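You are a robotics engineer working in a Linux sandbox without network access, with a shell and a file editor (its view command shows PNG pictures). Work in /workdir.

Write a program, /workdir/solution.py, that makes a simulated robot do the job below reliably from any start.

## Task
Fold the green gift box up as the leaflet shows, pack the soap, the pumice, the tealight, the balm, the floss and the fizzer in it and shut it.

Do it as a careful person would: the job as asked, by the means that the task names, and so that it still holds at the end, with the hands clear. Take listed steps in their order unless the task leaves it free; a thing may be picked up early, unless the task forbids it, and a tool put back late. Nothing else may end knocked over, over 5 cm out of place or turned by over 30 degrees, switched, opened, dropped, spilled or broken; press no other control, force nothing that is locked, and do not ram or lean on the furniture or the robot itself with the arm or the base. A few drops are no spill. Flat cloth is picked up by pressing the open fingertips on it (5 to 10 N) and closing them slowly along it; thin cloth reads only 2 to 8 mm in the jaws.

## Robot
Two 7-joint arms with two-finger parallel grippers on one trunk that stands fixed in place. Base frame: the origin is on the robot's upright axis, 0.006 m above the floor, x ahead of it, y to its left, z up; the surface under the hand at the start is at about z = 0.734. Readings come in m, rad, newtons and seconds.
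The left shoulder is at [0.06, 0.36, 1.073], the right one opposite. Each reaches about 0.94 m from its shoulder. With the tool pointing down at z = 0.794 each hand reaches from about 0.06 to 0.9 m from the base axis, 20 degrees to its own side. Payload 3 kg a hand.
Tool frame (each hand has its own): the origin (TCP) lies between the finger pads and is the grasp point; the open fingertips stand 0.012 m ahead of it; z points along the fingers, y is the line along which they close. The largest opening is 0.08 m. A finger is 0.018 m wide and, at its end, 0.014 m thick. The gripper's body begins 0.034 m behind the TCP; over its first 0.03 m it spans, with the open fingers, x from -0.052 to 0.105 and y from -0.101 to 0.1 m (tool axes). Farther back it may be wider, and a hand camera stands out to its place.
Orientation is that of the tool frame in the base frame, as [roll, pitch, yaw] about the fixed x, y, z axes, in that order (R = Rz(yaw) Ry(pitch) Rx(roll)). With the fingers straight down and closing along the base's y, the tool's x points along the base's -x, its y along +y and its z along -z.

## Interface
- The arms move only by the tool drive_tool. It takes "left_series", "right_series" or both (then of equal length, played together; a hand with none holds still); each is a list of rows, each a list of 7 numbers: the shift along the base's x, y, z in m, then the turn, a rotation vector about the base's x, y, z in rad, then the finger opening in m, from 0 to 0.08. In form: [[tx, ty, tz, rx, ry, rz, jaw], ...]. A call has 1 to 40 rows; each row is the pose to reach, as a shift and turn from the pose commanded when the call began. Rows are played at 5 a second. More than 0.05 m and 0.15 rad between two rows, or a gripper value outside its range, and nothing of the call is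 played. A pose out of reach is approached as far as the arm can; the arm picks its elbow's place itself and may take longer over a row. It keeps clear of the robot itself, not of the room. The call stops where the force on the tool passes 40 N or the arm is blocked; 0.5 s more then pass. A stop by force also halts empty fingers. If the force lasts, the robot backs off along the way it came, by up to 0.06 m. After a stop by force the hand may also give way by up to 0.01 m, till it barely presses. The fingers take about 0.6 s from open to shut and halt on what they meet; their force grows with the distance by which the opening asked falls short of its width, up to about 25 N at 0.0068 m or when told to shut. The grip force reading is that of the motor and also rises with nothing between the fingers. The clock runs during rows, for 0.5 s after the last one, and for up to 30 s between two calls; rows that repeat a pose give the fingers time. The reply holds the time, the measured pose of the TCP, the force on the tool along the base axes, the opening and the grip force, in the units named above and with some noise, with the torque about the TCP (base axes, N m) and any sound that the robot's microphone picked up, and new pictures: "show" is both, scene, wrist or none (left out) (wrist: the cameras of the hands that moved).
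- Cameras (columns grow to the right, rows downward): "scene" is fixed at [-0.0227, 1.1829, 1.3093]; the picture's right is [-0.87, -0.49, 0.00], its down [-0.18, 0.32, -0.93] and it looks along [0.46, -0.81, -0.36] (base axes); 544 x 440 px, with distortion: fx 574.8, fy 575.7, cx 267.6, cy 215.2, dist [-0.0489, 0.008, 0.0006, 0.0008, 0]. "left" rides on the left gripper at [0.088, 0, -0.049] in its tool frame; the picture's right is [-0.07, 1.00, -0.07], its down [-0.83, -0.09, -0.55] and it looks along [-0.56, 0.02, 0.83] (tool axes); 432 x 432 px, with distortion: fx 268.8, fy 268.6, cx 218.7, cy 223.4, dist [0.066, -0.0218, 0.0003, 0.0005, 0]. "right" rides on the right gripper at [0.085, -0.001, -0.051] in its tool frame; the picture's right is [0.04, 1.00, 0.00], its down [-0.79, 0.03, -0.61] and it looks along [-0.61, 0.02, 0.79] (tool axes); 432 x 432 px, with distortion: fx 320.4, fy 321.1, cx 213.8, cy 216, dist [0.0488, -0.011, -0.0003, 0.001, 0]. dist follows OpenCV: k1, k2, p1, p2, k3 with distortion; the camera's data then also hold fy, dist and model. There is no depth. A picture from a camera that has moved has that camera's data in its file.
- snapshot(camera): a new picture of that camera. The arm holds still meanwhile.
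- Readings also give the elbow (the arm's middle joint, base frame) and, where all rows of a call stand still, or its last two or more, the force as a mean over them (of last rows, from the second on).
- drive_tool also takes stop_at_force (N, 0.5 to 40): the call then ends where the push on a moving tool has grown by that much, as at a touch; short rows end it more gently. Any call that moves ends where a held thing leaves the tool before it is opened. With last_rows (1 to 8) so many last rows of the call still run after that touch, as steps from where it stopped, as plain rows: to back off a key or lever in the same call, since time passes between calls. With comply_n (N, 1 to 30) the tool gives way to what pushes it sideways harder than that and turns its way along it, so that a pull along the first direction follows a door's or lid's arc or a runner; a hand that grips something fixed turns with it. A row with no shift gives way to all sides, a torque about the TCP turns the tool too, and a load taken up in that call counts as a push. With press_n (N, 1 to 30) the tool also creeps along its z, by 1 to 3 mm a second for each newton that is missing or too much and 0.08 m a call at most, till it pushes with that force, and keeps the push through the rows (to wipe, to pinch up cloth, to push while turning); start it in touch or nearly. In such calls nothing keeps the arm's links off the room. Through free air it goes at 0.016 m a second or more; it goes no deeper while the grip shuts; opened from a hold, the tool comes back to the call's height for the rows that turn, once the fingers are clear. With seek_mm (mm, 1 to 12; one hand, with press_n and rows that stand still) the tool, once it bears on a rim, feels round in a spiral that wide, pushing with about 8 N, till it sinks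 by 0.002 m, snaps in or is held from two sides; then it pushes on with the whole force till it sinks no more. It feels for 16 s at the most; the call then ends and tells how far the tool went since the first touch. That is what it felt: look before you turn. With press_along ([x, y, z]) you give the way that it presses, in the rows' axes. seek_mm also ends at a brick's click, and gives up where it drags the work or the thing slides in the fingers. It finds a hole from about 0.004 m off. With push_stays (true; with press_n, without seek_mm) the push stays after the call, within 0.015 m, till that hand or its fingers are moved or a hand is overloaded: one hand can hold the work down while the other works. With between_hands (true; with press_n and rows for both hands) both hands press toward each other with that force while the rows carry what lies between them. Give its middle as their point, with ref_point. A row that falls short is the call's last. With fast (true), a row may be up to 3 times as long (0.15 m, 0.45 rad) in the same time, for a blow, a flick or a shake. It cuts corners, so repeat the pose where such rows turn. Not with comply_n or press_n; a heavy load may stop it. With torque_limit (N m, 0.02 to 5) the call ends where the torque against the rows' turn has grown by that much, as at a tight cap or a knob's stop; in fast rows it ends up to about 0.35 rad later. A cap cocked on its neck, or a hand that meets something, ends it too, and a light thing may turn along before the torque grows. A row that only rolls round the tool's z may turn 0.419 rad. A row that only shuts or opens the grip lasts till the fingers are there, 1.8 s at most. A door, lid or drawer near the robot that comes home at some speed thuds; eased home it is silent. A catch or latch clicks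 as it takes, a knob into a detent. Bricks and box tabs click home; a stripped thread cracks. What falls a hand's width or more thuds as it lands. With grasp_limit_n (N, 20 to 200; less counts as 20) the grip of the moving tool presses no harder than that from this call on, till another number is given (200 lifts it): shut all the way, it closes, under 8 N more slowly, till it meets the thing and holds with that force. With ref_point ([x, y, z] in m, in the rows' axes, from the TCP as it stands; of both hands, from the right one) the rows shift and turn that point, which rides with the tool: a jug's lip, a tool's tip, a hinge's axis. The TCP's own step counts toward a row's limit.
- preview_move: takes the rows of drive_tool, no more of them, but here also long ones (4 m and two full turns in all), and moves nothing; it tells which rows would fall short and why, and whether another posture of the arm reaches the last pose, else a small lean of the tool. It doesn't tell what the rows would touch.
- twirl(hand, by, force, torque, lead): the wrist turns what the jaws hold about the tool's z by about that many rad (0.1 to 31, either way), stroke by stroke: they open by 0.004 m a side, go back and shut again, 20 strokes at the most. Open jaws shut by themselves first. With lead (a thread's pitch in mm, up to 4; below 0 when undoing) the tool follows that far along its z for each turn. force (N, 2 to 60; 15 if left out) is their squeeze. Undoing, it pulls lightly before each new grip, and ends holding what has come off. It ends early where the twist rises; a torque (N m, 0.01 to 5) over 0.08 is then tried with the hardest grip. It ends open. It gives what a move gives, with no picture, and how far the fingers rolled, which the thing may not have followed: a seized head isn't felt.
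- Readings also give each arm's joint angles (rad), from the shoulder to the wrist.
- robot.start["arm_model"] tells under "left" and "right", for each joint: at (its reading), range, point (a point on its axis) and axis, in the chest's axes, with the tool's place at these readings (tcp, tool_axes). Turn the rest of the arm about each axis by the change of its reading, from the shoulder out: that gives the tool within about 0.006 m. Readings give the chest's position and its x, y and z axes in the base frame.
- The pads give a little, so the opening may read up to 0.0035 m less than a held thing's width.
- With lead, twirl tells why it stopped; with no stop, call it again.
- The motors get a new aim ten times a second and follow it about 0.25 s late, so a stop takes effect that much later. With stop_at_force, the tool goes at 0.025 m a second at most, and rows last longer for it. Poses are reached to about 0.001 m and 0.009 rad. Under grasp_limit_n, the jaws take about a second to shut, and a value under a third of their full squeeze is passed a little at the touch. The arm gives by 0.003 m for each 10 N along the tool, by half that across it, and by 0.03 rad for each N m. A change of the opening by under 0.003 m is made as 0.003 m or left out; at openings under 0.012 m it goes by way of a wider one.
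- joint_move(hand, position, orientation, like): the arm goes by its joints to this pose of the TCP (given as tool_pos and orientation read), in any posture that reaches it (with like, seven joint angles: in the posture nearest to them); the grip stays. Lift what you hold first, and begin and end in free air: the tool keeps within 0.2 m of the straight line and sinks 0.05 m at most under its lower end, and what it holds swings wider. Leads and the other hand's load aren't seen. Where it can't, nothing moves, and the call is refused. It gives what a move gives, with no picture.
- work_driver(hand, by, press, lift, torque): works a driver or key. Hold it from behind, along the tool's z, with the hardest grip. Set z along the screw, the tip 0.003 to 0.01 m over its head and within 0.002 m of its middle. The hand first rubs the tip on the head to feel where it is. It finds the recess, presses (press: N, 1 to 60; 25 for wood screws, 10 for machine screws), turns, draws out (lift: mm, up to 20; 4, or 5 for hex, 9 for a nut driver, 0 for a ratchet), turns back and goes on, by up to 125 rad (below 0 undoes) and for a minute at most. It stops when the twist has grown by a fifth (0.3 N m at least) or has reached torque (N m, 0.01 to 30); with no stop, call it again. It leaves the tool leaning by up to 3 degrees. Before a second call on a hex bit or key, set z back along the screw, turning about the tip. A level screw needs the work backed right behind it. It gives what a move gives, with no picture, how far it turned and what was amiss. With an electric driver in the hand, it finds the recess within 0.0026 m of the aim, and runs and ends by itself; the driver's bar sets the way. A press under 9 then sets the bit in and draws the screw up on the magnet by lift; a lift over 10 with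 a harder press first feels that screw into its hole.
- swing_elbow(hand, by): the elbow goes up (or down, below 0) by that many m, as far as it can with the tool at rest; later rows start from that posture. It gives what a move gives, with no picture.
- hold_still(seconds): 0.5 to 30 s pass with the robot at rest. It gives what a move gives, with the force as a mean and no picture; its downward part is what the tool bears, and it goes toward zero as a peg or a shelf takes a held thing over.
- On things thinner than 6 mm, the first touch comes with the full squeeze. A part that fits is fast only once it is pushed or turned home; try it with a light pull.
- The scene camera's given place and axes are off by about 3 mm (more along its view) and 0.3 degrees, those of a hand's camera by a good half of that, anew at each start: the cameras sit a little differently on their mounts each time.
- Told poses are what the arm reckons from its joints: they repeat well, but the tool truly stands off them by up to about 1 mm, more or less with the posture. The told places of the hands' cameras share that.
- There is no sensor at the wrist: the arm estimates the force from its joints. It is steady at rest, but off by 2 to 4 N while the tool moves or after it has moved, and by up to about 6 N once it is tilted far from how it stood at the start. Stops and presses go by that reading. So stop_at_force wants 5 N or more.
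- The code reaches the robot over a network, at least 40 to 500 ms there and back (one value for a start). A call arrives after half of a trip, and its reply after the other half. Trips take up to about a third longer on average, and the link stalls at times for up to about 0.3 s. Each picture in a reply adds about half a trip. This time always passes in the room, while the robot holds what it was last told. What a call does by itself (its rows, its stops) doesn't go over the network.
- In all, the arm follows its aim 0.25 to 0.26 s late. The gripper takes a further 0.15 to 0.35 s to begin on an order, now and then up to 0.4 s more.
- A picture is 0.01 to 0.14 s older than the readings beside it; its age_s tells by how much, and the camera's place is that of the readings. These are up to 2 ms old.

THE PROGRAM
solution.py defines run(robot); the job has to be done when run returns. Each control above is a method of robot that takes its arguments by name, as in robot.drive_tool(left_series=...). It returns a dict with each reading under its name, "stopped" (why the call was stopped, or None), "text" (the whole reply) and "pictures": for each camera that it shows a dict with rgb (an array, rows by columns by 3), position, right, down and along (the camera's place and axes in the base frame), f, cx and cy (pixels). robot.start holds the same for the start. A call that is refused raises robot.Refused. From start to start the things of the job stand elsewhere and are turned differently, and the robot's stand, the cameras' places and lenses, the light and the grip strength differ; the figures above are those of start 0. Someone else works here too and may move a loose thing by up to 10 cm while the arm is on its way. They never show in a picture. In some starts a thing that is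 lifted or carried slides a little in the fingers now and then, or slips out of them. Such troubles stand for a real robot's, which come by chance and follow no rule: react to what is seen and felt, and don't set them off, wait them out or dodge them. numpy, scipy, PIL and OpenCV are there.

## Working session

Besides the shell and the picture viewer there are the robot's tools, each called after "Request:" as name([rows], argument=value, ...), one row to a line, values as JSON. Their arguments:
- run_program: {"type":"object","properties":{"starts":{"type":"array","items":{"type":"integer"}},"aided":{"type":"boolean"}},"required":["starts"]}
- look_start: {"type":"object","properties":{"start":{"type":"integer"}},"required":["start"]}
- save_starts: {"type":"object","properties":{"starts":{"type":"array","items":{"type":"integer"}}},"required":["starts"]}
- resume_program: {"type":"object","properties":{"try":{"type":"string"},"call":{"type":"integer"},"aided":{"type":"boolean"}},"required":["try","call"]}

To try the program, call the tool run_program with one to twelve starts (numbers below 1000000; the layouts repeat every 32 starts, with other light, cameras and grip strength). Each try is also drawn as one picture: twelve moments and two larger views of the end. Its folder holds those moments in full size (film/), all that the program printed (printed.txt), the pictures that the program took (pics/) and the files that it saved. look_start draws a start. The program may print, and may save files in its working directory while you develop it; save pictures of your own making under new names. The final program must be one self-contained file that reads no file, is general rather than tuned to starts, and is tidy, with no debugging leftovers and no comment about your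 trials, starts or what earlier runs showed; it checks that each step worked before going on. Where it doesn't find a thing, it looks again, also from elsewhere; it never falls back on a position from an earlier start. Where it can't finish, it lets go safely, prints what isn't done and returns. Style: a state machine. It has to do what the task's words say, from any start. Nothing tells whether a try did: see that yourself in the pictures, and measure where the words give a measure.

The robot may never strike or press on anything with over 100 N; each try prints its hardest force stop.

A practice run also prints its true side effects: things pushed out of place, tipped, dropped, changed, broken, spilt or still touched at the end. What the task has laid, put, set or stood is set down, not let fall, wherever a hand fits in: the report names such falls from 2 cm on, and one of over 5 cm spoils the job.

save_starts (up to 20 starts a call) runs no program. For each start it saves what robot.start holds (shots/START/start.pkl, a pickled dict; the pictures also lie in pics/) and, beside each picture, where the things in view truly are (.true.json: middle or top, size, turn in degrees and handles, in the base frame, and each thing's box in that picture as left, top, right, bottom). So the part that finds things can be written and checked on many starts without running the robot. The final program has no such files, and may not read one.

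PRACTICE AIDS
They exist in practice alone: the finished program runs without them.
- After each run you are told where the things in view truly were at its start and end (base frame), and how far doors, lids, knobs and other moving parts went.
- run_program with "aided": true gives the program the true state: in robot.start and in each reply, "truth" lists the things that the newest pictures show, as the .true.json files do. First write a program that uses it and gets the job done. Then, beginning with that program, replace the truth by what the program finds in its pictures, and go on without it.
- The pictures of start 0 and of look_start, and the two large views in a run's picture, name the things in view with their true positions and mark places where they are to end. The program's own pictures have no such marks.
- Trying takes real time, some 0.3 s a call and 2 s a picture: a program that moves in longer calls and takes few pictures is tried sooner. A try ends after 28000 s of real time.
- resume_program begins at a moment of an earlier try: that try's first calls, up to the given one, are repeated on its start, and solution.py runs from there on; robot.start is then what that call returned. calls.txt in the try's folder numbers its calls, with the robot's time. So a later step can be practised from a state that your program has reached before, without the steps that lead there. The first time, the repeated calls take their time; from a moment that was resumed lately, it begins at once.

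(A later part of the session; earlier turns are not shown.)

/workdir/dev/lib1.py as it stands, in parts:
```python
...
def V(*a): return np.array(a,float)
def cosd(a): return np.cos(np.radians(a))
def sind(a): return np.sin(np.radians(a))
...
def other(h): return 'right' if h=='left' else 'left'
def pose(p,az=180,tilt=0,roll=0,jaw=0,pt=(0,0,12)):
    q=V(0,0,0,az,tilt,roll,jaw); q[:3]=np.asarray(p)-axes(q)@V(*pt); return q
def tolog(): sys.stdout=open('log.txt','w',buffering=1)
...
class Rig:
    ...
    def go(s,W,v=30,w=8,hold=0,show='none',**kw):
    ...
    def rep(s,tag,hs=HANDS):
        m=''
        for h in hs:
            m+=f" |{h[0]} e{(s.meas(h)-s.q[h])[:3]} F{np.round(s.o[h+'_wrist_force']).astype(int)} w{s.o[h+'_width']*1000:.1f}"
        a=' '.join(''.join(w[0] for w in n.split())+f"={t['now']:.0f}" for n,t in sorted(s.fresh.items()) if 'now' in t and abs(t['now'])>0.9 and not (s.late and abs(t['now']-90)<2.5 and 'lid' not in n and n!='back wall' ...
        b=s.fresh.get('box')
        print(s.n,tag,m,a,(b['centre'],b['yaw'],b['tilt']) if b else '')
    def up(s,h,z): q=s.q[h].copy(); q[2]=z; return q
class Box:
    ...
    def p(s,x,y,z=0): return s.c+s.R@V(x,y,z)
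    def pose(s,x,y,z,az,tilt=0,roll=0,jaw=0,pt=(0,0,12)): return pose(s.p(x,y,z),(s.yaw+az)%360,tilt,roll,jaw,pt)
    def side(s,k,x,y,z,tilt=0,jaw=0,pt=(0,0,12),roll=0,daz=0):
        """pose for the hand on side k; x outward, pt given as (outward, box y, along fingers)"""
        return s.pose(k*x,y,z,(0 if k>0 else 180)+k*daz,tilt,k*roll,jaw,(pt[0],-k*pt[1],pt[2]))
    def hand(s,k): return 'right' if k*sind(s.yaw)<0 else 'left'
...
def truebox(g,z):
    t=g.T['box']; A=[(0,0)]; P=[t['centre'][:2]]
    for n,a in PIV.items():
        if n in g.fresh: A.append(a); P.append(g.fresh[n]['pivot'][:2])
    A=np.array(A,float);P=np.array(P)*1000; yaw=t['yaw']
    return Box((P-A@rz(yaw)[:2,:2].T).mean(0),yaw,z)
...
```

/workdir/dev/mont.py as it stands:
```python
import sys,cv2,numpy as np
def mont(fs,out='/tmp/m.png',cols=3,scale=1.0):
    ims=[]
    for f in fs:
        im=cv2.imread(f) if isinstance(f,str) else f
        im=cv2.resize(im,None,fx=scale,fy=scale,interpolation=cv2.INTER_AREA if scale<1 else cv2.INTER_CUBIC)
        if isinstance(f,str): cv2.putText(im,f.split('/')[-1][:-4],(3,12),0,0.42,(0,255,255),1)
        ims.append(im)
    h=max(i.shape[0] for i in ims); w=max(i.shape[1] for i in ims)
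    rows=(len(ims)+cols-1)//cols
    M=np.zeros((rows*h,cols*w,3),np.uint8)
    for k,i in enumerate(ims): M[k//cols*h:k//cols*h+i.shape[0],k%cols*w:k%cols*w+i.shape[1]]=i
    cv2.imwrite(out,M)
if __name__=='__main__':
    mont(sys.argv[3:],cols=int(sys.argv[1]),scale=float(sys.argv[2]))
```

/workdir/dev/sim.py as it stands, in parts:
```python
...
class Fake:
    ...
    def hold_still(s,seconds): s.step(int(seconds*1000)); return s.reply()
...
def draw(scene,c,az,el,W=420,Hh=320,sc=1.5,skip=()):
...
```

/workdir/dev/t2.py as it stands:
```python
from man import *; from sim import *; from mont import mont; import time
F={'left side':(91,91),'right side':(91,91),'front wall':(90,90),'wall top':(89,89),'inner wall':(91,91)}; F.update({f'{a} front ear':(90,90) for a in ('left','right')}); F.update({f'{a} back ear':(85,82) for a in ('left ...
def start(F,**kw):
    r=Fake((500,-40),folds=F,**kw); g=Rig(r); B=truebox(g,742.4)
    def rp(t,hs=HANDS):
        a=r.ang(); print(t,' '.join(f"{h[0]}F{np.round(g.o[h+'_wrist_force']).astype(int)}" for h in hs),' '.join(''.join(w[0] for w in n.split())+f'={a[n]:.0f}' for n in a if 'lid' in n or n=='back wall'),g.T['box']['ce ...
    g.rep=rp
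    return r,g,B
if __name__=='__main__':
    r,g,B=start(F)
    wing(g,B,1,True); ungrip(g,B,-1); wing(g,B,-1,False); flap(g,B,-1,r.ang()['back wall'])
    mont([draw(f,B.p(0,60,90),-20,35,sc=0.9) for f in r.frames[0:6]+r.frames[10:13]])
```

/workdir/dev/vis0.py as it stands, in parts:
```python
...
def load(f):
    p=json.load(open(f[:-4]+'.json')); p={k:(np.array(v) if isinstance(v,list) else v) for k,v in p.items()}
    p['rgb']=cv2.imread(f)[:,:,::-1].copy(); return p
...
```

Request:
resume_program(try="038_start2", call=92, aided=true)

```text
start 2: the program ran to its end; ended at 314 s after 32 calls; force stops 0; side effects: none; picture: runs/039_start2/film.png
truly, at the start (base frame, m): green gift box middle [0.565, -0.05, 0.744], turned -91.0 degrees; soap middle [0.594, -0.245, 0.751], turned -68.0 degrees; green gift box inside top [0.567, -0.05, 0.745], turned -91.0 degrees; pumice middle [0.498, -0.224, 0.752], turned -56.0 degrees; tealight middle [0.531, -0.448, 0.751], turned 33.0 degrees; balm middle [0.578, 0.2, 0.752], turned -120.0 degrees; floss middle [0.712, 0.224, 0.751], turned -158.0 degrees; fizzer middle [0.531, 0.302, 0.752], turned -125.0 degrees; green gift box right front ear middle [0.479, -0.159, 0.744], turned to 0.0 degrees (shut 90.0, open 0.0); green gift box right side middle [0.563, -0.161, 0.744], turned to 0.0 degrees (shut 90.0, open 0.0); green gift box front wall middle [0.482, -0.049, 0.744], turned to -0.0 degrees (shut 90.0, open 0.0); green gift box wall top middle [0.459, -0.048, 0.744], turned to -0.0 degrees (shut 90.0, open 0.0); green gift box inner wall middle [0.437, -0.048, 0.744], turned to 0.0 degrees (shut 90.0, open 0.0); green gift box right back ear middle [0.645, -0.162, 0.744],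 turned to 0.0 degrees (shut 90.0, open 0.0); green gift box left front ear middle [0.482, 0.062, 0.744], turned to 0.0 degrees (shut 90.0, open 0.0); green gift box left side middle [0.567, 0.061, 0.744], turned to 0.0 degrees (shut 90.0, open 0.0)
truly, at the end (base frame, m): green gift box middle [0.503, -0.037, 0.744], turned -89.0 degrees; soap middle [0.594, -0.245, 0.751], turned -68.0 degrees; green gift box inside top [0.505, -0.037, 0.745], turned -89.0 degrees; pumice middle [0.498, -0.224, 0.752], turned -56.0 degrees; tealight middle [0.531, -0.448, 0.751], turned 33.0 degrees; balm middle [0.578, 0.2, 0.752], turned -120.0 degrees; floss middle [0.712, 0.224, 0.751], turned -158.0 degrees; fizzer middle [0.531, 0.302, 0.752], turned -125.0 degrees; green gift box right front ear middle [0.444, -0.106, 0.762], turned to 89.5 degrees (shut 90.0, open 0.0); green gift box wall top middle [0.442, -0.038, 0.782], turned to 86.3 degrees (shut 90.0, open 0.0); green gift box inner wall middle [0.446, -0.038, 0.764], turned to 92.5 degrees (shut 90.0, open 0.0); green gift box front wall middle [0.439, -0.038, 0.763], turned to 89.2 degrees (shut 90.0, open 0.0); green gift box right side middle [0.505, -0.128, 0.763], turned to 90.3 degrees (shut 90.0, open 0.0); green gift box lid flap middle [0.7, -0.033, 0.842], turned to 55.6 degrees (shut 90.0, open 0.0); green gift box right back ear middle [0.567, -0.105, 0.762], turned to 86.3 degrees (shut 90.0, open 0.0); green gift box left lid wing middle [0.644, 0.06, 0.807], turned to 56.3 degrees (shut 90.0, open 0.0)
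truly, parts that move: green gift box right front ear turns from 90 (shut) to 0 (open) degrees: 0 at the start, 0 to 89.5 on the way, 89.5 at the end; green gift box right side turns from 90 (shut) to 0 (open) degrees: 0 at the start, 0 to 91.6 on the way, 90.3 at the end; green gift box front wall turns from 90 (shut) to 0 (open) degrees: -0 at the start, -0 to 90.7 on the way, 89.2 at the end; green gift box wall top turns from 90 (shut) to 0 (open) degrees: -0 at the start, -0 to 88.5 on the way, 86.3 at the end; green gift box inner wall turns from 90 (shut) to 0 (open) degrees: 0 at the start, 0 to 109.6 on the way, 92.5 at the end; green gift box right back ear turns from 90 (shut) to 0 (open) degrees: 0 at the start, 0 to 89.4 on the way, 86.3 at the end; green gift box left front ear turns from 90 (shut) to 0 (open) degrees: 0 at the start, 0 to 91.1 on the way, 89.5 at the end; green gift box left side turns from 90 (shut) to 0 (open) degrees: 0 at the start, 0 to 91.4 on the way, 91.3 at the end
```

```bash
cd /workdir && dev/l 1 220
```

```text
== 039_start2/
[501.4 -36.6 742.4] -89.0
4 tilt  |l e[0.4 0.  0. ] F[ 1 -1  1] w9.5 |r e[-0.3  0.3  0.5] F[-1  0  1] w79.9 iw=93 lbe=86 rbe=82 ([0.499, -0.036, 0.765], -89.0, 20)
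6 level  |l e[ 0.3 -1.1  1.2] F[-2  2  0] w9.5 |r e[-0.6  0.5 -0.1] F[ 2  1 -2] w79.9 lbe=86 l=12 rbe=83 rlw=4 ([0.505, -0.037, 0.75], -88.0, 4)
8 up  |l e[ 0.4 -0.   2.4] F[-2 -1  6] w9.5 |r e[ 0.2 -0.1  0. ] F[ 0 -1 -1] w79.9 iw=93 l=9 rlw=3 ([0.504, -0.037, 0.747], -89.0, 2)
9 pinch  |l e[0.2 0.2 2.4] F[-2 -1  3] w9.4 |r e[-0.1 -0.5  0.1] F[3 0 1] w2.8 iw=93 l=2 ([0.503, -0.037, 0.746], -89.0, 2)
10 twist  |l e[-0.3  0.3  2.2] F[-3  3  6] w9.4 |r e[ 0.2 -1.3  0. ] F[ 2 -4  0] w2.8 iw=93 lf=-10 rlw=104 ([0.501, -0.037, 0.745], -90.0, 1)
12 rel  |l e[0.2 0.1 2. ] F[-2  1  5] w9.5 |r e[ 0.5 -0.6  0.9] F[2 0 0] w24.8 bw=44 iw=93 lbe=87 rbe=86 rlw=56 ([0.503, -0.036, 0.744], -89.0, 0)
20 up  |l e[ 0.8 -0.7 -0.2] F[-2  0  0] w79.9 |r e[-0.6  0.3  2.4] F[ 0 -2  6] w9.5 iw=93 l=5 wt=87 ([0.503, -0.036, 0.745], -89.0, 1)
21 pinch  |l e[ 0.3  0.  -0.5] F[-2  1 -2] w2.8 |r e[-0.7  0.2  2.4] F[ 0 -3  6] w9.5 iw=93 l=3 wt=87 ([0.503, -0.036, 0.745], -89.0, 1)
22 twist  |l e[ 0.4  1.1 -0.2] F[ 3  3 -2] w2.8 |r e[-0.7 -0.7  2.7] F[-2 -5  9] w9.5 iw=93 llw=104 l=4 lf=-7 wt=87 ([0.502, -0.036, 0.745], -88.0, 1)
24 rel  |l e[-0.1 -0.7  0. ] F[ 0 -1 -2] w24.8 |r e[-0.6  0.2  2.4] F[0 0 5] w9.4 bw=44 iw=93 lbe=87 llw=56 rbe=86 wt=87 ([0.503, -0.037, 0.744], -89.0, 0)
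26 straddle  |l e[-0.1 -0.  -0.1] F[-2  0  0] w69.9 |r e[-0.7  0.3  2.3] F[-1  0  5] w9.4 iw=93 llw=56 rbe=86 wt=87 ([0.503, -0.037, 0.744], -89.0, 0)
27 pinch  |l e[3.  1.  4.5] F[4 0 5] w2.8 |r e[-1.1  0.   2.3] F[-2 -2  5] w9.5 iw=93 llw=56 l=3 lf=47 rbe=86 wt=87 ([0.503, -0.037, 0.744], -89.0, 0)
28 fold  |l e[-1.  -1.  -0.8] F[-5 -1 -2] w4.3 |r e[0.8 0.1 2.5] F[ 4 -2  7] w9.5 bw=19 iw=93 llw=56 lf=103 rbe=86 wt=87 ([0.505, -0.037, 0.744], -89.0, 0)
29 back  |l e[-0.1  0.2  0.6] F[0 0 0] w40.0 |r e[-0.4  0.1  2.4] F[0 0 7] w9.4 iw=93 llw=56 lf=56 rbe=86 wt=87 ([0.503, -0.037, 0.744], -89.0, 0)
30 rel  |l e[-0.4 -0.  -0.4] F[-2 -1 -2] w40.0 |r e[-0.4  0.1  2.4] F[1 0 6] w9.4 bw=33 iw=93 llw=56 lf=56 rbe=86 wt=87 ([0.503, -0.037, 0.744], -89.0, 0)
```

```bash
cd /workdir && python - <<'E'
import json,glob,numpy as np
D={}
for s in range(32):
    seen={}
    for f in glob.glob(f'shots/{s}/pics/*.true.json'):
        t=json.load(open(f)); t=t if isinstance(t,list) else t['things']
        for x in t:
            if 'box' not in x['name'] and 'size' in x: seen[x['name']]=x
    for n,x in seen.items(): D.setdefault(n,[]).append([s]+[v*1000 for v in x['size']]+[x['tilt']])
for n,v in D.items():
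    v=np.array(v); print(n,len(v),v[:,1:].min(0),np.round(v[:,1:].mean(0),1),v[:,1:].max(0))
E
cat > dev/lay.py <<'E'
import numpy as np, sys, time, pickle
from scipy.optimize import minimize
TH=np.arange(72)*2*np.pi/72; U=np.c_[np.cos(TH),np.sin(TH)]
IT={'soap':(28.5,19,5),'pumice':(29.5,19.7,-1),'floss':(24.6,21.2,6),'tealight':(20,20,20),'balm':(22.6,22.6,22.6),'fizzer':(22,22,22)}
def sup(c,a,A,B,r):
    u,v=np.cos(TH-a),np.sin(TH-a)
    return U@c+(np.hypot(A*u,B*v) if r<0 else (A-r)*np.abs(u)+(B-r)*np.abs(v)+r)
def dist(p,q): return np.max(-(p+np.roll(q,36)))
EARS=[sup(np.array([k*70,75.]),0,24,15.5,0) for k in (-1,1)]
def cons(x,order,long,drop):
    S=[];F=[];out=[]
    for i,n in enumerate(order):
        c,a=x[3*i:3*i+2],x[3*i+2]; A,B,r=IT[n]; s=sup(c,a,A,B,r)
        ga,w=(a,A) if n in long else (a+np.pi/2,B); d=np.array([np.cos(ga),np.sin(ga)])
        out+=[85-s[0],85-s[36],52.3-s[54],59.5-s[18]]
        for k in (-1,1):
            lo=sup(c+k*d*(w+8),ga,8,9,2); hi=sup(c+k*d*(w+11),ga,11,10,2)
            out+=[89-hi[0],89-hi[36],55.5-hi[54],74-lo[18]]+[dist(hi,e) for e in EARS]
            if i<6-drop: out+=[dist(lo,t) for t in S]
        out+=[dist(s,t) for t in S]; S.append(s)
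    return np.array(out)-x[-1]
if __name__=='__main__':
    drop=int(sys.argv[1]); rng=np.random.default_rng(); t=time.time(); res=[]
    while time.time()-t<float(sys.argv[2]):
        if res and rng.random()<0.6:
            _,order,long,x=res[rng.integers(min(len(res),8))]; order=list(order); x=x.copy(); i,j=rng.choice(6,2,replace=False)
            m=rng.integers(3)
            if m<2: order[i],order[j]=order[j],order[i]
            if m==1: x[3*i:3*i+3],x[3*j:3*j+3]=x[3*j:3*j+3].copy(),x[3*i:3*i+3].copy()
            x[3*i+2]+=rng.integers(4)*np.pi/4
        else:
            order=list(rng.permutation(list(IT))); long=[n for n in ('soap','floss') if rng.random()<0.4]
            P=rng.permutation([(-58,4),(58,4),(-28,-28),(28,-28),(-28,35),(28,35)] if rng.random()<.5 else [(-50,-25),(0,-25),(50,-25),(-50,30),(0,30),(50,30)])
            x=np.r_[np.c_[P,rng.integers(4,size=6)*np.pi/4+.02].ravel(),-10]
        sc=np.r_[np.tile([1,1,.04],6),1]
        r=minimize(lambda y:-y[-1]*10,x/sc,jac=lambda y:-10*np.eye(19)[-1],constraints=dict(type='ineq',fun=lambda y:cons(y*sc,order,long,drop)),method='SLSQP',options=dict(maxiter=30))
        x=r.x*sc; x[-1]=0; x[-1]=cons(x,order,long,drop).min(); res.append((x[-1],[str(o) for o in order],long,x)); res.sort(key=lambda r:-r[0])
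    print('drop',drop,len(res))
    for r in res[:3]: print(round(r[0],1),r[2],[(n,*np.round(r[3][3*i:3*i+2]).astype(int).tolist(),int(np.degrees(r[3][3*i+2]+(0 if n in r[2] else np.pi/2))%180)) for i,n in enumerate(r[1])])
E
cd dev; export OMP_NUM_THREADS=1; python lay.py 0 240 > /tmp/l0 & python lay.py 2 240 > /tmp/l2; wait; cat /tmp/l0 /tmp/l2
```

```text
soap 32 [50. 33. 17.  0.] [54.3 36.3 18.2  0. ] [58. 39. 19.  0.]
pumice 32 [52. 34. 18.  0.] [55.4 36.5 19.   0. ] [60. 40. 21.  0.]
tealight 32 [35. 35. 15.  0.] [37.8 37.8 15.8  0. ] [41. 41. 17.  0.]
balm 32 [40. 40. 17.  0.] [42.2 42.2 18.   0. ] [46. 46. 19.  0.]
floss 32 [43. 37. 16.  0.] [45.5 39.6 17.   0. ] [50. 43. 18.  0.]
fizzer 32 [39. 39. 18.  0.] [41.8 41.8 18.9  0. ] [45. 45. 21.  0.]
drop 0 446
2.7 [] [('pumice', 41, 33, 125), ('soap', 14, -21, 179), ('balm', 59, -9, 65), ('fizzer', -9, 35, 58), ('floss', -54, 13, 104), ('tealight', -44, -30, 0)]
2.7 [] [('pumice', 41, 33, 125), ('soap', 14, -21, 179), ('balm', 59, -9, 65), ('fizzer', -9, 35, 58), ('floss', -54, 13, 104), ('tealight', -44, -30, 0)]
2.7 [] [('pumice', 41, 33, 125), ('soap', 14, -21, 179), ('balm', 59, -9, 65), ('fizzer', -9, 35, 58), ('floss', -54, 13, 104), ('tealight', -44, -30, 0)]
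drop 2 546
3.7 [] [('soap', 8, -18, 9), ('fizzer', -20, 34, 54), ('pumice', 35, 34, 95), ('tealight', -61, 13, 111), ('balm', -37, -26, 157), ('floss', 54, -8, 99)]
3.7 [] [('fizzer', -20, 34, 54), ('soap', 8, -18, 10), ('tealight', -61, 13, 111), ('pumice', 35, 34, 95), ('balm', -37, -26, 157), ('floss', 54, -8, 99)]
3.7 [] [('soap', 8, -18, 10), ('fizzer', -20, 34, 54), ('pumice', 35, 34, 95), ('tealight', -61, 13, 111), ('balm', -37, -26, 157), ('floss', 54, -8, 99)]
```

```bash
cd /workdir && (cd dev; OMP_NUM_THREADS=1 nohup python lay.py 0 1500 > /tmp/l0b 2>&1 &) ; cat >> dev/man.py <<'E'
LAY=[('pumice', 41, 33, 125), ('soap', 14, -21, 179), ('balm', 59, -9, 65), ('fizzer', -9, 35, 58), ('floss', -54, 13, 104), ('tealight', -44, -30, 0)]
def pack(g,B,IT):
    for n,x,y,ga in LAY:
        (px,py),yaw,w,ht=IT[n]; h='left' if py>B.c[1] else 'right'; z=B.c[2]
        az=(B.yaw+ga+90-90)%180+90; a0=az if yaw is None else (yaw-90)%180+90
        o=other(h); home=pose((450,300 if o=='left' else -350,z+150),90 if o=='left' else 270,jaw=80)
        tip=ht-11
        g.go({o:[g.up(o,z+150),home],h:[g.up(h,z+130),pose((px,py,z+130),a0,jaw=w+16),pose((px,py,z+tip),a0,jaw=w+16)]},v=40)
        g.go({h:pose((px,py,z+tip),a0,jaw=0)},hold=3,grasp_limit_n=20); f0=g.r.hold_still(seconds=.5)[h+'_wrist_force']
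        g.go({h:[pose((px,py,z+60),a0)]}); f1=g.r.hold_still(seconds=.5)[h+'_wrist_force']; print(n,f0,f1,g.o[h+'_finger_force'])
        g.go({h:[pose((px,py,z+130),a0),pose(B.p(x,y,130),az),pose(B.p(x,y,40),az)]},v=40)
        g.go({h:[pose(B.p(x,y,tip+4),az)]},v=6,hold=1); g.rep('down',[h]); j=g.o[h+'_width']*1000+5
        g.go({h:[pose(B.p(x,y,tip+4),az,jaw=j)]},hold=3); g.go({h:[pose(B.p(x,y,80),az,jaw=j)]},v=15,show='both'); g.rep('placed',[h])
        B=truebox(g,z)
E
cat > solution.py <<'E'
import sys; sys.path.insert(0,'/workdir/dev')
from man import *
def run(robot):
    tolog()
    g=Rig(robot); g.late=True; B=truebox(g,742.4); print(B.c,B.yaw)
    pack(g,B,dict(soap=((594,-245),-68,35,18),pumice=((498,-224),-56,40,19),tealight=((531,-448),None,41,17),balm=((578,200),None,40,19),floss=((712,224),-158,41,17),fizzer=((531,302),None,39,19)))
E
tail -1 runs/039_start2/calls.txt
```

```text
124 313.7 s drive_tool
```

Request:
resume_program(try="039_start2", call=124, aided=true)

```text
start 2: the program ran to its end; ended at 426 s after 54 calls; force stops 0; side effects: none; picture: runs/040_start2/film.png
truly, at the start (base frame, m): green gift box middle [0.565, -0.05, 0.744], turned -91.0 degrees; soap middle [0.594, -0.245, 0.751], turned -68.0 degrees; green gift box inside top [0.567, -0.05, 0.745], turned -91.0 degrees; pumice middle [0.498, -0.224, 0.752], turned -56.0 degrees; tealight middle [0.531, -0.448, 0.751], turned 33.0 degrees; balm middle [0.578, 0.2, 0.752], turned -120.0 degrees; floss middle [0.712, 0.224, 0.751], turned -158.0 degrees; fizzer middle [0.531, 0.302, 0.752], turned -125.0 degrees; green gift box right front ear middle [0.479, -0.159, 0.744], turned to 0.0 degrees (shut 90.0, open 0.0); green gift box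 right side middle [0.563, -0.161, 0.744], turned to 0.0 degrees (shut 90.0, open 0.0); green gift box front wall middle [0.482, -0.049, 0.744], turned to -0.0 degrees (shut 90.0, open 0.0); green gift box wall top middle [0.459, -0.048, 0.744], turned to -0.0 degrees (shut 90.0, open 0.0); green gift box inner wall middle [0.437, -0.048, 0.744], turned to 0.0 degrees (shut 90.0, open 0.0); green gift box right back ear middle [0.645, -0.162, 0.744], turned to 0.0 degrees (shut 90.0, open 0.0); green gift box left front ear middle [0.482, 0.062, 0.744], turned to 0.0 degrees (shut 90.0, open 0.0); green gift box left side middle [0.567, 0.061, 0.744], turned to 0.0 degrees (shut 90.0, open 0.0)
truly, at the end (base frame, m): green gift box middle [0.503, -0.035, 0.744], turned -89.0 degrees; soap middle [0.484, -0.049, 0.754], turned 1.0 degrees; green gift box inside top [0.505, -0.035, 0.745], turned -89.0 degrees; pumice middle [0.537, -0.076, 0.755], turned -54.0 degrees; tealight middle [0.472, 0.009, 0.754], turned 32.0 degrees; balm middle [0.495, -0.096, 0.755], turned -120.0 degrees; floss middle [0.515, 0.02, 0.754], turned 105.0 degrees; fizzer middle [0.538, -0.028, 0.755], turned -125.0 degrees; green gift box wall top middle [0.442, -0.036, 0.782], turned to 86.4 degrees (shut 90.0, open 0.0); green gift box inner wall middle [0.446, -0.036, 0.764], turned to 92.6 degrees (shut 90.0, open 0.0); green gift box front wall middle [0.439, -0.036, 0.763], turned to 89.2 degrees (shut 90.0, open 0.0); green gift box left side middle [0.502, 0.056, 0.763], turned to 90.4 degrees (shut 90.0, open 0.0); green gift box left back ear middle [0.564, 0.035, 0.762], turned to 86.2 degrees (shut 90.0, open 0.0); green gift box back wall middle [0.583, -0.034, 0.754],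 turned to 32.7 degrees (shut 90.0, open 0.0); green gift box right side middle [0.504, -0.127, 0.763], turned to 90.3 degrees (shut 90.0, open 0.0); green gift box right back ear middle [0.566, -0.104, 0.762], turned to 86.3 degrees (shut 90.0, open 0.0)
truly, parts that move: green gift box right front ear turns from 90 (shut) to 0 (open) degrees: 0 at the start, 0 to 89.7 on the way, 89.5 at the end; green gift box right side turns from 90 (shut) to 0 (open) degrees: 0 at the start, 0 to 91.5 on the way, 90.3 at the end; green gift box front wall turns from 90 (shut) to 0 (open) degrees: -0 at the start, -0 to 90.6 on the way, 89.2 at the end; green gift box wall top turns from 90 (shut) to 0 (open) degrees: -0 at the start, -0 to 88.5 on the way, 86.4 at the end; green gift box inner wall turns from 90 (shut) to 0 (open) degrees: 0 at the start, 0 to 92.6 on the way, 92.6 at the end; green gift box right back ear turns from 90 (shut) to 0 (open) degrees: 0 at the start, 0 to 89.4 on the way, 86.3 at the end; green gift box left front ear turns from 90 (shut) to 0 (open) degrees: 0 at the start, 0 to 89.9 on the way, 89.5 at the end; green gift box left side turns from 90 (shut) to 0 (open) degrees: 0 at the start, 0 to 91.3 on the way, 90.4 at the end
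```

```bash
cd /workdir && dev/l 1 200; d=$(ls -d runs/*/ | tail -1); python dev/mont.py 3 1 $(ls $d/pics/*_{left,right}.png | sort | tail -3)
```

```text
== 040_start2/
[503.1 -36.9 742.4] -89.0
pumice [0.6, -2.0, -0.9] [1.3, -2.9, -1.9] 17.9
5 down  |r e[-0.2  0.8  0. ] F[ 1 -1  1] w37.7 bw=33 lbe=86 rbe=86 rlw=56 wt=86 ([0.503, -0.037, 0.744], -89.0, 0)
7 placed  |r e[-0.7  0.5  0.1] F[ 1 -1  0] w42.7 bw=33 iw=92 lbe=86 rbe=86 rlw=56 wt=86 ([0.503, -0.037, 0.744], -89.0, 0)
soap [-0.1, -0.9, 0.3] [1.3, -1.3, 1.2] 19.4
12 down  |r e[-0.2  1.  -0.3] F[1 0 1] w34.2 bw=33 iw=92 lbe=86 rbe=86 wt=86 ([0.503, -0.037, 0.744], -89.0, 0)
14 placed  |r e[-0.4  0.4 -0.3] F[ 2 -1 -1] w39.2 bw=33 iw=92 lbe=86 rbe=86 wt=86 ([0.503, -0.037, 0.744], -89.0, 0)
balm [-1.6, -0.4, 0.8] [0.1, 0.4, -0.7] 19.4
19 down  |l e[-0.1  0.2  0.4] F[-1 -2  1] w38.9 bw=33 iw=92 lbe=86 rbe=86 wt=86 ([0.503, -0.037, 0.744], -89.0, 0)
21 placed  |l e[ 0.3 -0.4  0.8] F[0 0 0] w44.0 bw=33 iw=92 rbe=86 rlw=56 wt=86 ([0.503, -0.037, 0.744], -89.0, 0)
fizzer [-0.5, 0.3, -1.8] [-1.1, -1.7, -0.3] 18.0
26 down  |l e[ 0.4 -0.6  0.1] F[ 2 -2  0] w37.2 bw=33 iw=92 lbe=86 rbe=86 wt=86 ([0.503, -0.037, 0.744], -89.0, 0)
28 placed  |l e[-0.2  0.2  0.9] F[-1  0  0] w42.3 bw=33 iw=92 lbe=86 rbe=86 wt=86 ([0.503, -0.037, 0.744], -89.0, 0)
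floss [-1.5, -0.1, -0.7] [1.4, -1.1, -1.9] 19.2
33 down  |l e[-0.7 -0.   0.5] F[0 0 3] w40.5 bw=33 iw=92 lbe=86 llw=56 rbe=86 wt=86 ([0.503, -0.037, 0.744], -89.0, 0)
35 placed  |l e[-0.2 -0.1  0.1] F[-1 -3 -1] w45.4 bw=33 iw=92 lbe=86 llw=56 rbe=86 wt=86 ([0.503, -0.037, 0.744], -89.0, 0)
tealight [-0.3, 0.0, 0.0] [0.4, -1.6, -0.4] 18.2
40 down  |r e[-0.2  0.5  0.6] F[-1 -2  1] w39.3 bw=33 iw=92 lbe=86 llw=56 rbe=86 wt=86 ([0.503, -0.037, 0.744], -89.0, 0)
42 placed  |r e[-0.5  0.6  0.4] F[-1 -2  0] w44.2 bw=33 iw=93 lbe=86 rbe=86 wt=86 ([0.503, -0.035, 0.744], -89.0, 0)
```

View /tmp/m.png

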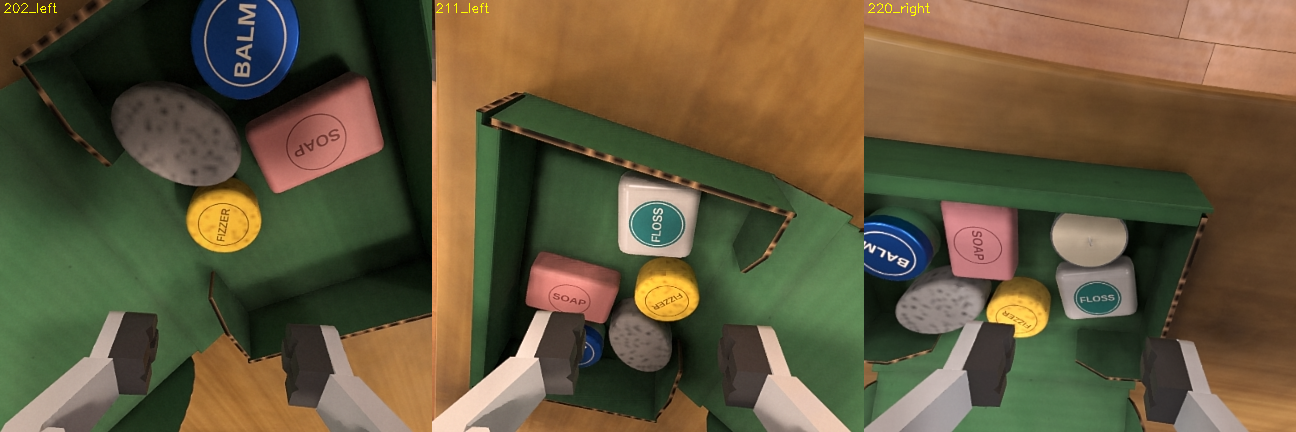

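```bash
cd /workdir && cat >> dev/man.py <<'E'
def lid(phi,s,off=1.5): return 64-s*cosd(phi)+off*sind(phi),39.5+s*sind(phi)+off*cosd(phi)
def notch(B,k,phi,xr,xf,up=0,s=72,fw=0,D=30):
    y,z=lid(phi,s)
    return B.side(k,xr,y-fw,z+up,12,np.hypot(D,xf-xr),(-8.7,np.hypot(D,xf-xr)/2,12),daz=np.degrees(np.arctan2(xf-xr,D)))
def shut1(g,B,k,b=33):
    h=B.hand(k); o=other(h)
    def S(z): return B.side(-k,38,-61,z,18,70,(8.7,0,12),daz=-90)
    def H(b,dy=0,dz=0): return B.side(k,55,66+156.3*cosd(b)+dy,156.3*sind(b)-10+dz,10,80,(-8.7,40,12))
    def L(phi,s,x=55,daz=0): return B.side(k,x,*lid(phi,s),12,80,(-8.7,40,12),daz=daz)
    g.go({o:[S(110),S(52)],h:[H(b,22,70),H(b,22)]}); g.go({o:S(35)},v=2.5)
    g.go({h:[H(a) for a in (b,45,60,75)]+[H(90,0,-8)]},v=10,show='both',hold=3); g.rep('up')
    g.go({h:[L(75,92),L(62,82,65),L(52,74,78,25)]},v=8,show='both'); g.rep('over')
    N=notch(B,k,50,80,104); 
    g.go({h:[L(50,72,80,38)]+[B.side(k,80,*lid(50,72),12,j,(-8.7,j/2,12),daz=38) for j in np.linspace(80,N[6],11)]+[N]},show='both'); g.rep('notch1')
    g.go({o:[S(70),S(120)+np.r_[B.R@V(-k*60,-25,0),0,0,0,0],notch(B,-k,50,120,144,45),notch(B,-k,50,80,104,25)]},v=20,show='both'); g.rep('free')
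    g.go({o:notch(B,-k,50,80,104)},v=6)
    def N2(*a,**kw): return {B.hand(k):notch(B,k,*a,**kw) for k in (-1,1)}
    g.go(N2(50,75,85),v=3,w=3,show='both',hold=1); g.rep('squeeze')
    for phi,D in ((40,34),(30,38),(20,42)):
        g.go(N2(phi,75,85,D=D,s=72-(D-30)*1.5,fw=2),v=3,show='both'); g.rep(f'phi{phi}')
def shut2(g,B,k):
    f=B.hand(k); r=other(f)
    def N(k,xr,xf,up=0): return notch(B,k,20,xr,xf,up,54,2,42)
    def R(phi,up=0): return B.side(-k,50,*(lid(phi,34)+V(0,up)),12,80,(-8.7,47,12),daz=80)
    def F(y,z): return B.side(k,-3,y,z,15,80,(-8.7,0,12),daz=-90)
    g.go({B.hand(j):N(j,78,94) for j in (-1,1)},v=3)
    g.go({r:[N(-k,78,94,30),R(20,45),R(20,10)]},v=15); g.go({r:R(18)},v=2.5,show='both'); g.rep('rear')
    g.go({f:[N(k,78,94,45),N(k,78,94,45)+np.r_[B.R@V(0,-90,0),0,0,0,0],F(-100,100),F(-95,52)]},v=20,show='both'); g.rep('front')
    g.go({f:[F(-75,54),F(-49,54)]},v=4,show='both'); g.rep('push')
    g.go({f:F(-51.5,48),r:R(10,-4)},v=1.5,show='both',hold=2); g.rep('in')
    g.go({f:[F(-60,50),F(-62,85),F(-30,85),F(-30,70)]},v=8,show='both'); g.rep('over')
    g.go({f:F(-30,50),r:R(10,25)},v=5); g.go({f:F(-30,39)},v=2,hold=10,show='both'); g.rep('home')
    g.go({f:F(-30,100),r:R(10,60)},v=10,hold=10,show='both'); g.rep('rel')
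E
cat > dev/t3.py <<'E'
from t2 import *
F.update({'back wall':(33,33),'lid flap':(56,56),'left lid wing':(56,56),'right lid wing':(56,56),'left side':(90,90),'right side':(90,90)})
r,g,B=start(F,load=0.12); r.top[r.names.index('back wall')]=np.radians(79)
shut1(g,B,1); shut2(g,B,1)
mont([draw(r.frames[i],B.p(0,0,70),-50,25,sc=1.3,skip=('wrist',)) for i in (1,3,4,7,8,9,10,11,13)])
E
cd dev && python t3.py | cut -c1-200
```

```text
up lF[ 1  0 14] rF[1 0 1] bw=80 l=13 lf=57 llw=56 rlw=56 [0.4999, -0.0401, 0.744] -90.1 0 
      wt|l:f+=8 wt|l:f-=14 lf|r:f-=3 l|r:f-=2
over lF[ 1  0 11] rF[5 2 5] bw=90 l=32 lf=53 llw=56 rlw=56 [0.4975, -0.0415, 0.744] -91.5 0 
      lbe|bw=2 rbe|bw=3 wt|l:f+=14 wt|l:f-=25 l|r:f-=9 l:body|r:f+=16 lf|r:body=2 b2|iw=2 b3|iw=2 b4|iw=2 lf|l:black=5
notch1 lF[ 0  0 11] rF[6 0 7] bw=90 l=33 lf=49 llw=56 rlw=60 [0.4969, -0.0419, 0.7439] -91.8 0 
      lbe|bw=1 rbe|bw=2 wt|l:f+=10 wt|l:f-=4 l|r:f-=10 lf|l:black=5 b2|iw=2 b3|iw=2 b4|iw=2 rlw|r:f+=2
free lF[1 3 1] rF[ 0 -3  1] bw=80 l=26 lf=59 llw=90 rlw=71 [0.4784, -0.0448, 0.744] -104.4 0 
      lbe|bw=2 rbe|bw=3 wt|l:f+=7 wt|l:f-=2 l|r:f-=14 lf|l:black=5 lf|r:black=2 llw|l:f+=5 rlw|r:f+=2 rlw|r:body=3
squeeze lF[ 3 12  3] rF[ -4 -13   0] bw=74 l=33 lf=60 llw=96 rlw=95 [0.4773, -0.036, 0.7441] -108.8 0 
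      llw|l:f+=5 rlw|r:f+=5 l|r:body=7 rlw|r:body=10 l|l:body=10 llw|l:body=7
phi40 lF[ 1 10  5] rF[-1 -7  0] bw=61 l=57 lf=59 llw=95 rlw=98 [0.4775, -0.0371, 0.7441] -110.3 0 
      l|l:body=9 llw|l:body=6 llw|l:f+=4 rlw|r:body=9 rlw|r:f+=5
phi30 lF[1 8 4] rF[ 0 -4  5] bw=53 l=73 lf=59 llw=92 rlw=100 [0.4785, -0.039, 0.744] -111.6 0 
      l|l:body=8 llw|l:body=7 llw|l:f+=3 rlw|r:body=5 rlw|r:f+=4 l|r:body=4 l|r:f-=5 lbe|llw=5 rbe|rlw=3
phi20 lF[-1  9  9] rF[ 3 -5 13] bw=56 l=72 lf=70 llw=88 rlw=99 [0.4791, -0.0399, 0.744] -112.1 0 
      lbe|llw=21 rbe|rlw=9 l|l:body=8 llw|l:f+=3 rlw|r:f+=4 l|r:body=6 l|r:f-=12 llw|l:body=9 lf|l:black=5
rear lF[13 24 15] rF[-12 -22  -1] bw=66 l=67 lf=59 llw=83 rlw=99 [0.4782, -0.056, 0.744] -118.0 0 
      lbe|llw=22 rbe|rlw=16 l|r:f-=13 lf|l:black=5 llw|l:body=8 llw|l:f+=29 rlw|r:f+=28 lf|r:black=1 l|r:black=2 ls|llw=2
front lF[4 1 1] rF[-2  3 14] bw=67 l=97 lf=67 llw=16 rlw=15 [0.445, -0.0393, 0.7561] -165.6 12 
      ls|llw=43 lbe|llw=15 rbe|rlw=8 l|r:f-=38 llw|l:f+=33 rlw|r:f+=28 l|r:black=2 llw|l:body=2 lf|r:body=3 l|r:body=4 llw|l:black=2 lf|r:f+=15 rs|rlw=19
push lF[12  1 -3] rF[-13   1  15] bw=67 l=99 lf=94 llw=4 rlw=13 [0.4455, -0.0393, 0.7533] -165.6 9 
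      ls|llw=20 rs|rlw=15 l|r:f-=18 lf|r:f+=7 llw|l:f+=12
in lF[13  5 -3] rF[-7 -1 22] bw=65 l=101 lf=95 llw=6 rlw=7 [0.4426, -0.0393, 0.7509] -164.6 7 
      rs|rlw=17 l|r:f-=26 lf|r:f+=7 llw|l:f+=14 ls|llw=7
over lF[0 0 0] rF[-1  0  4] bw=54 l=92 lf=60 llw=53 rlw=53 [0.4365, -0.0432, 0.7441] -167.0 0 
      ls|llw=7 rs|rlw=17 l|r:f-=28 lf|r:f+=7 llw|l:f+=14 lf|r:cam=3 l|r:cam=1
home lF[0 0 0] rF[ 1 -7 33] bw=37 l=117 lf=63 llw=4 rlw=4 [0.4358, -0.0427, 0.744] -167.1 0 
      ls|llw=20 rs|rlw=18 l|r:cam=1 l|r:f-=51 lf|r:f+=14
rel lF[0 0 0] rF[0 0 0] bw=55 l=72 lf=60 llw=52 rlw=53 [0.4354, -0.0398, 0.744] -167.2 0 
      ls|llw=19 rs|rlw=17 l|r:f-=39 lf|r:f+=8 l|r:cam=1 lf|r:cam=3
```

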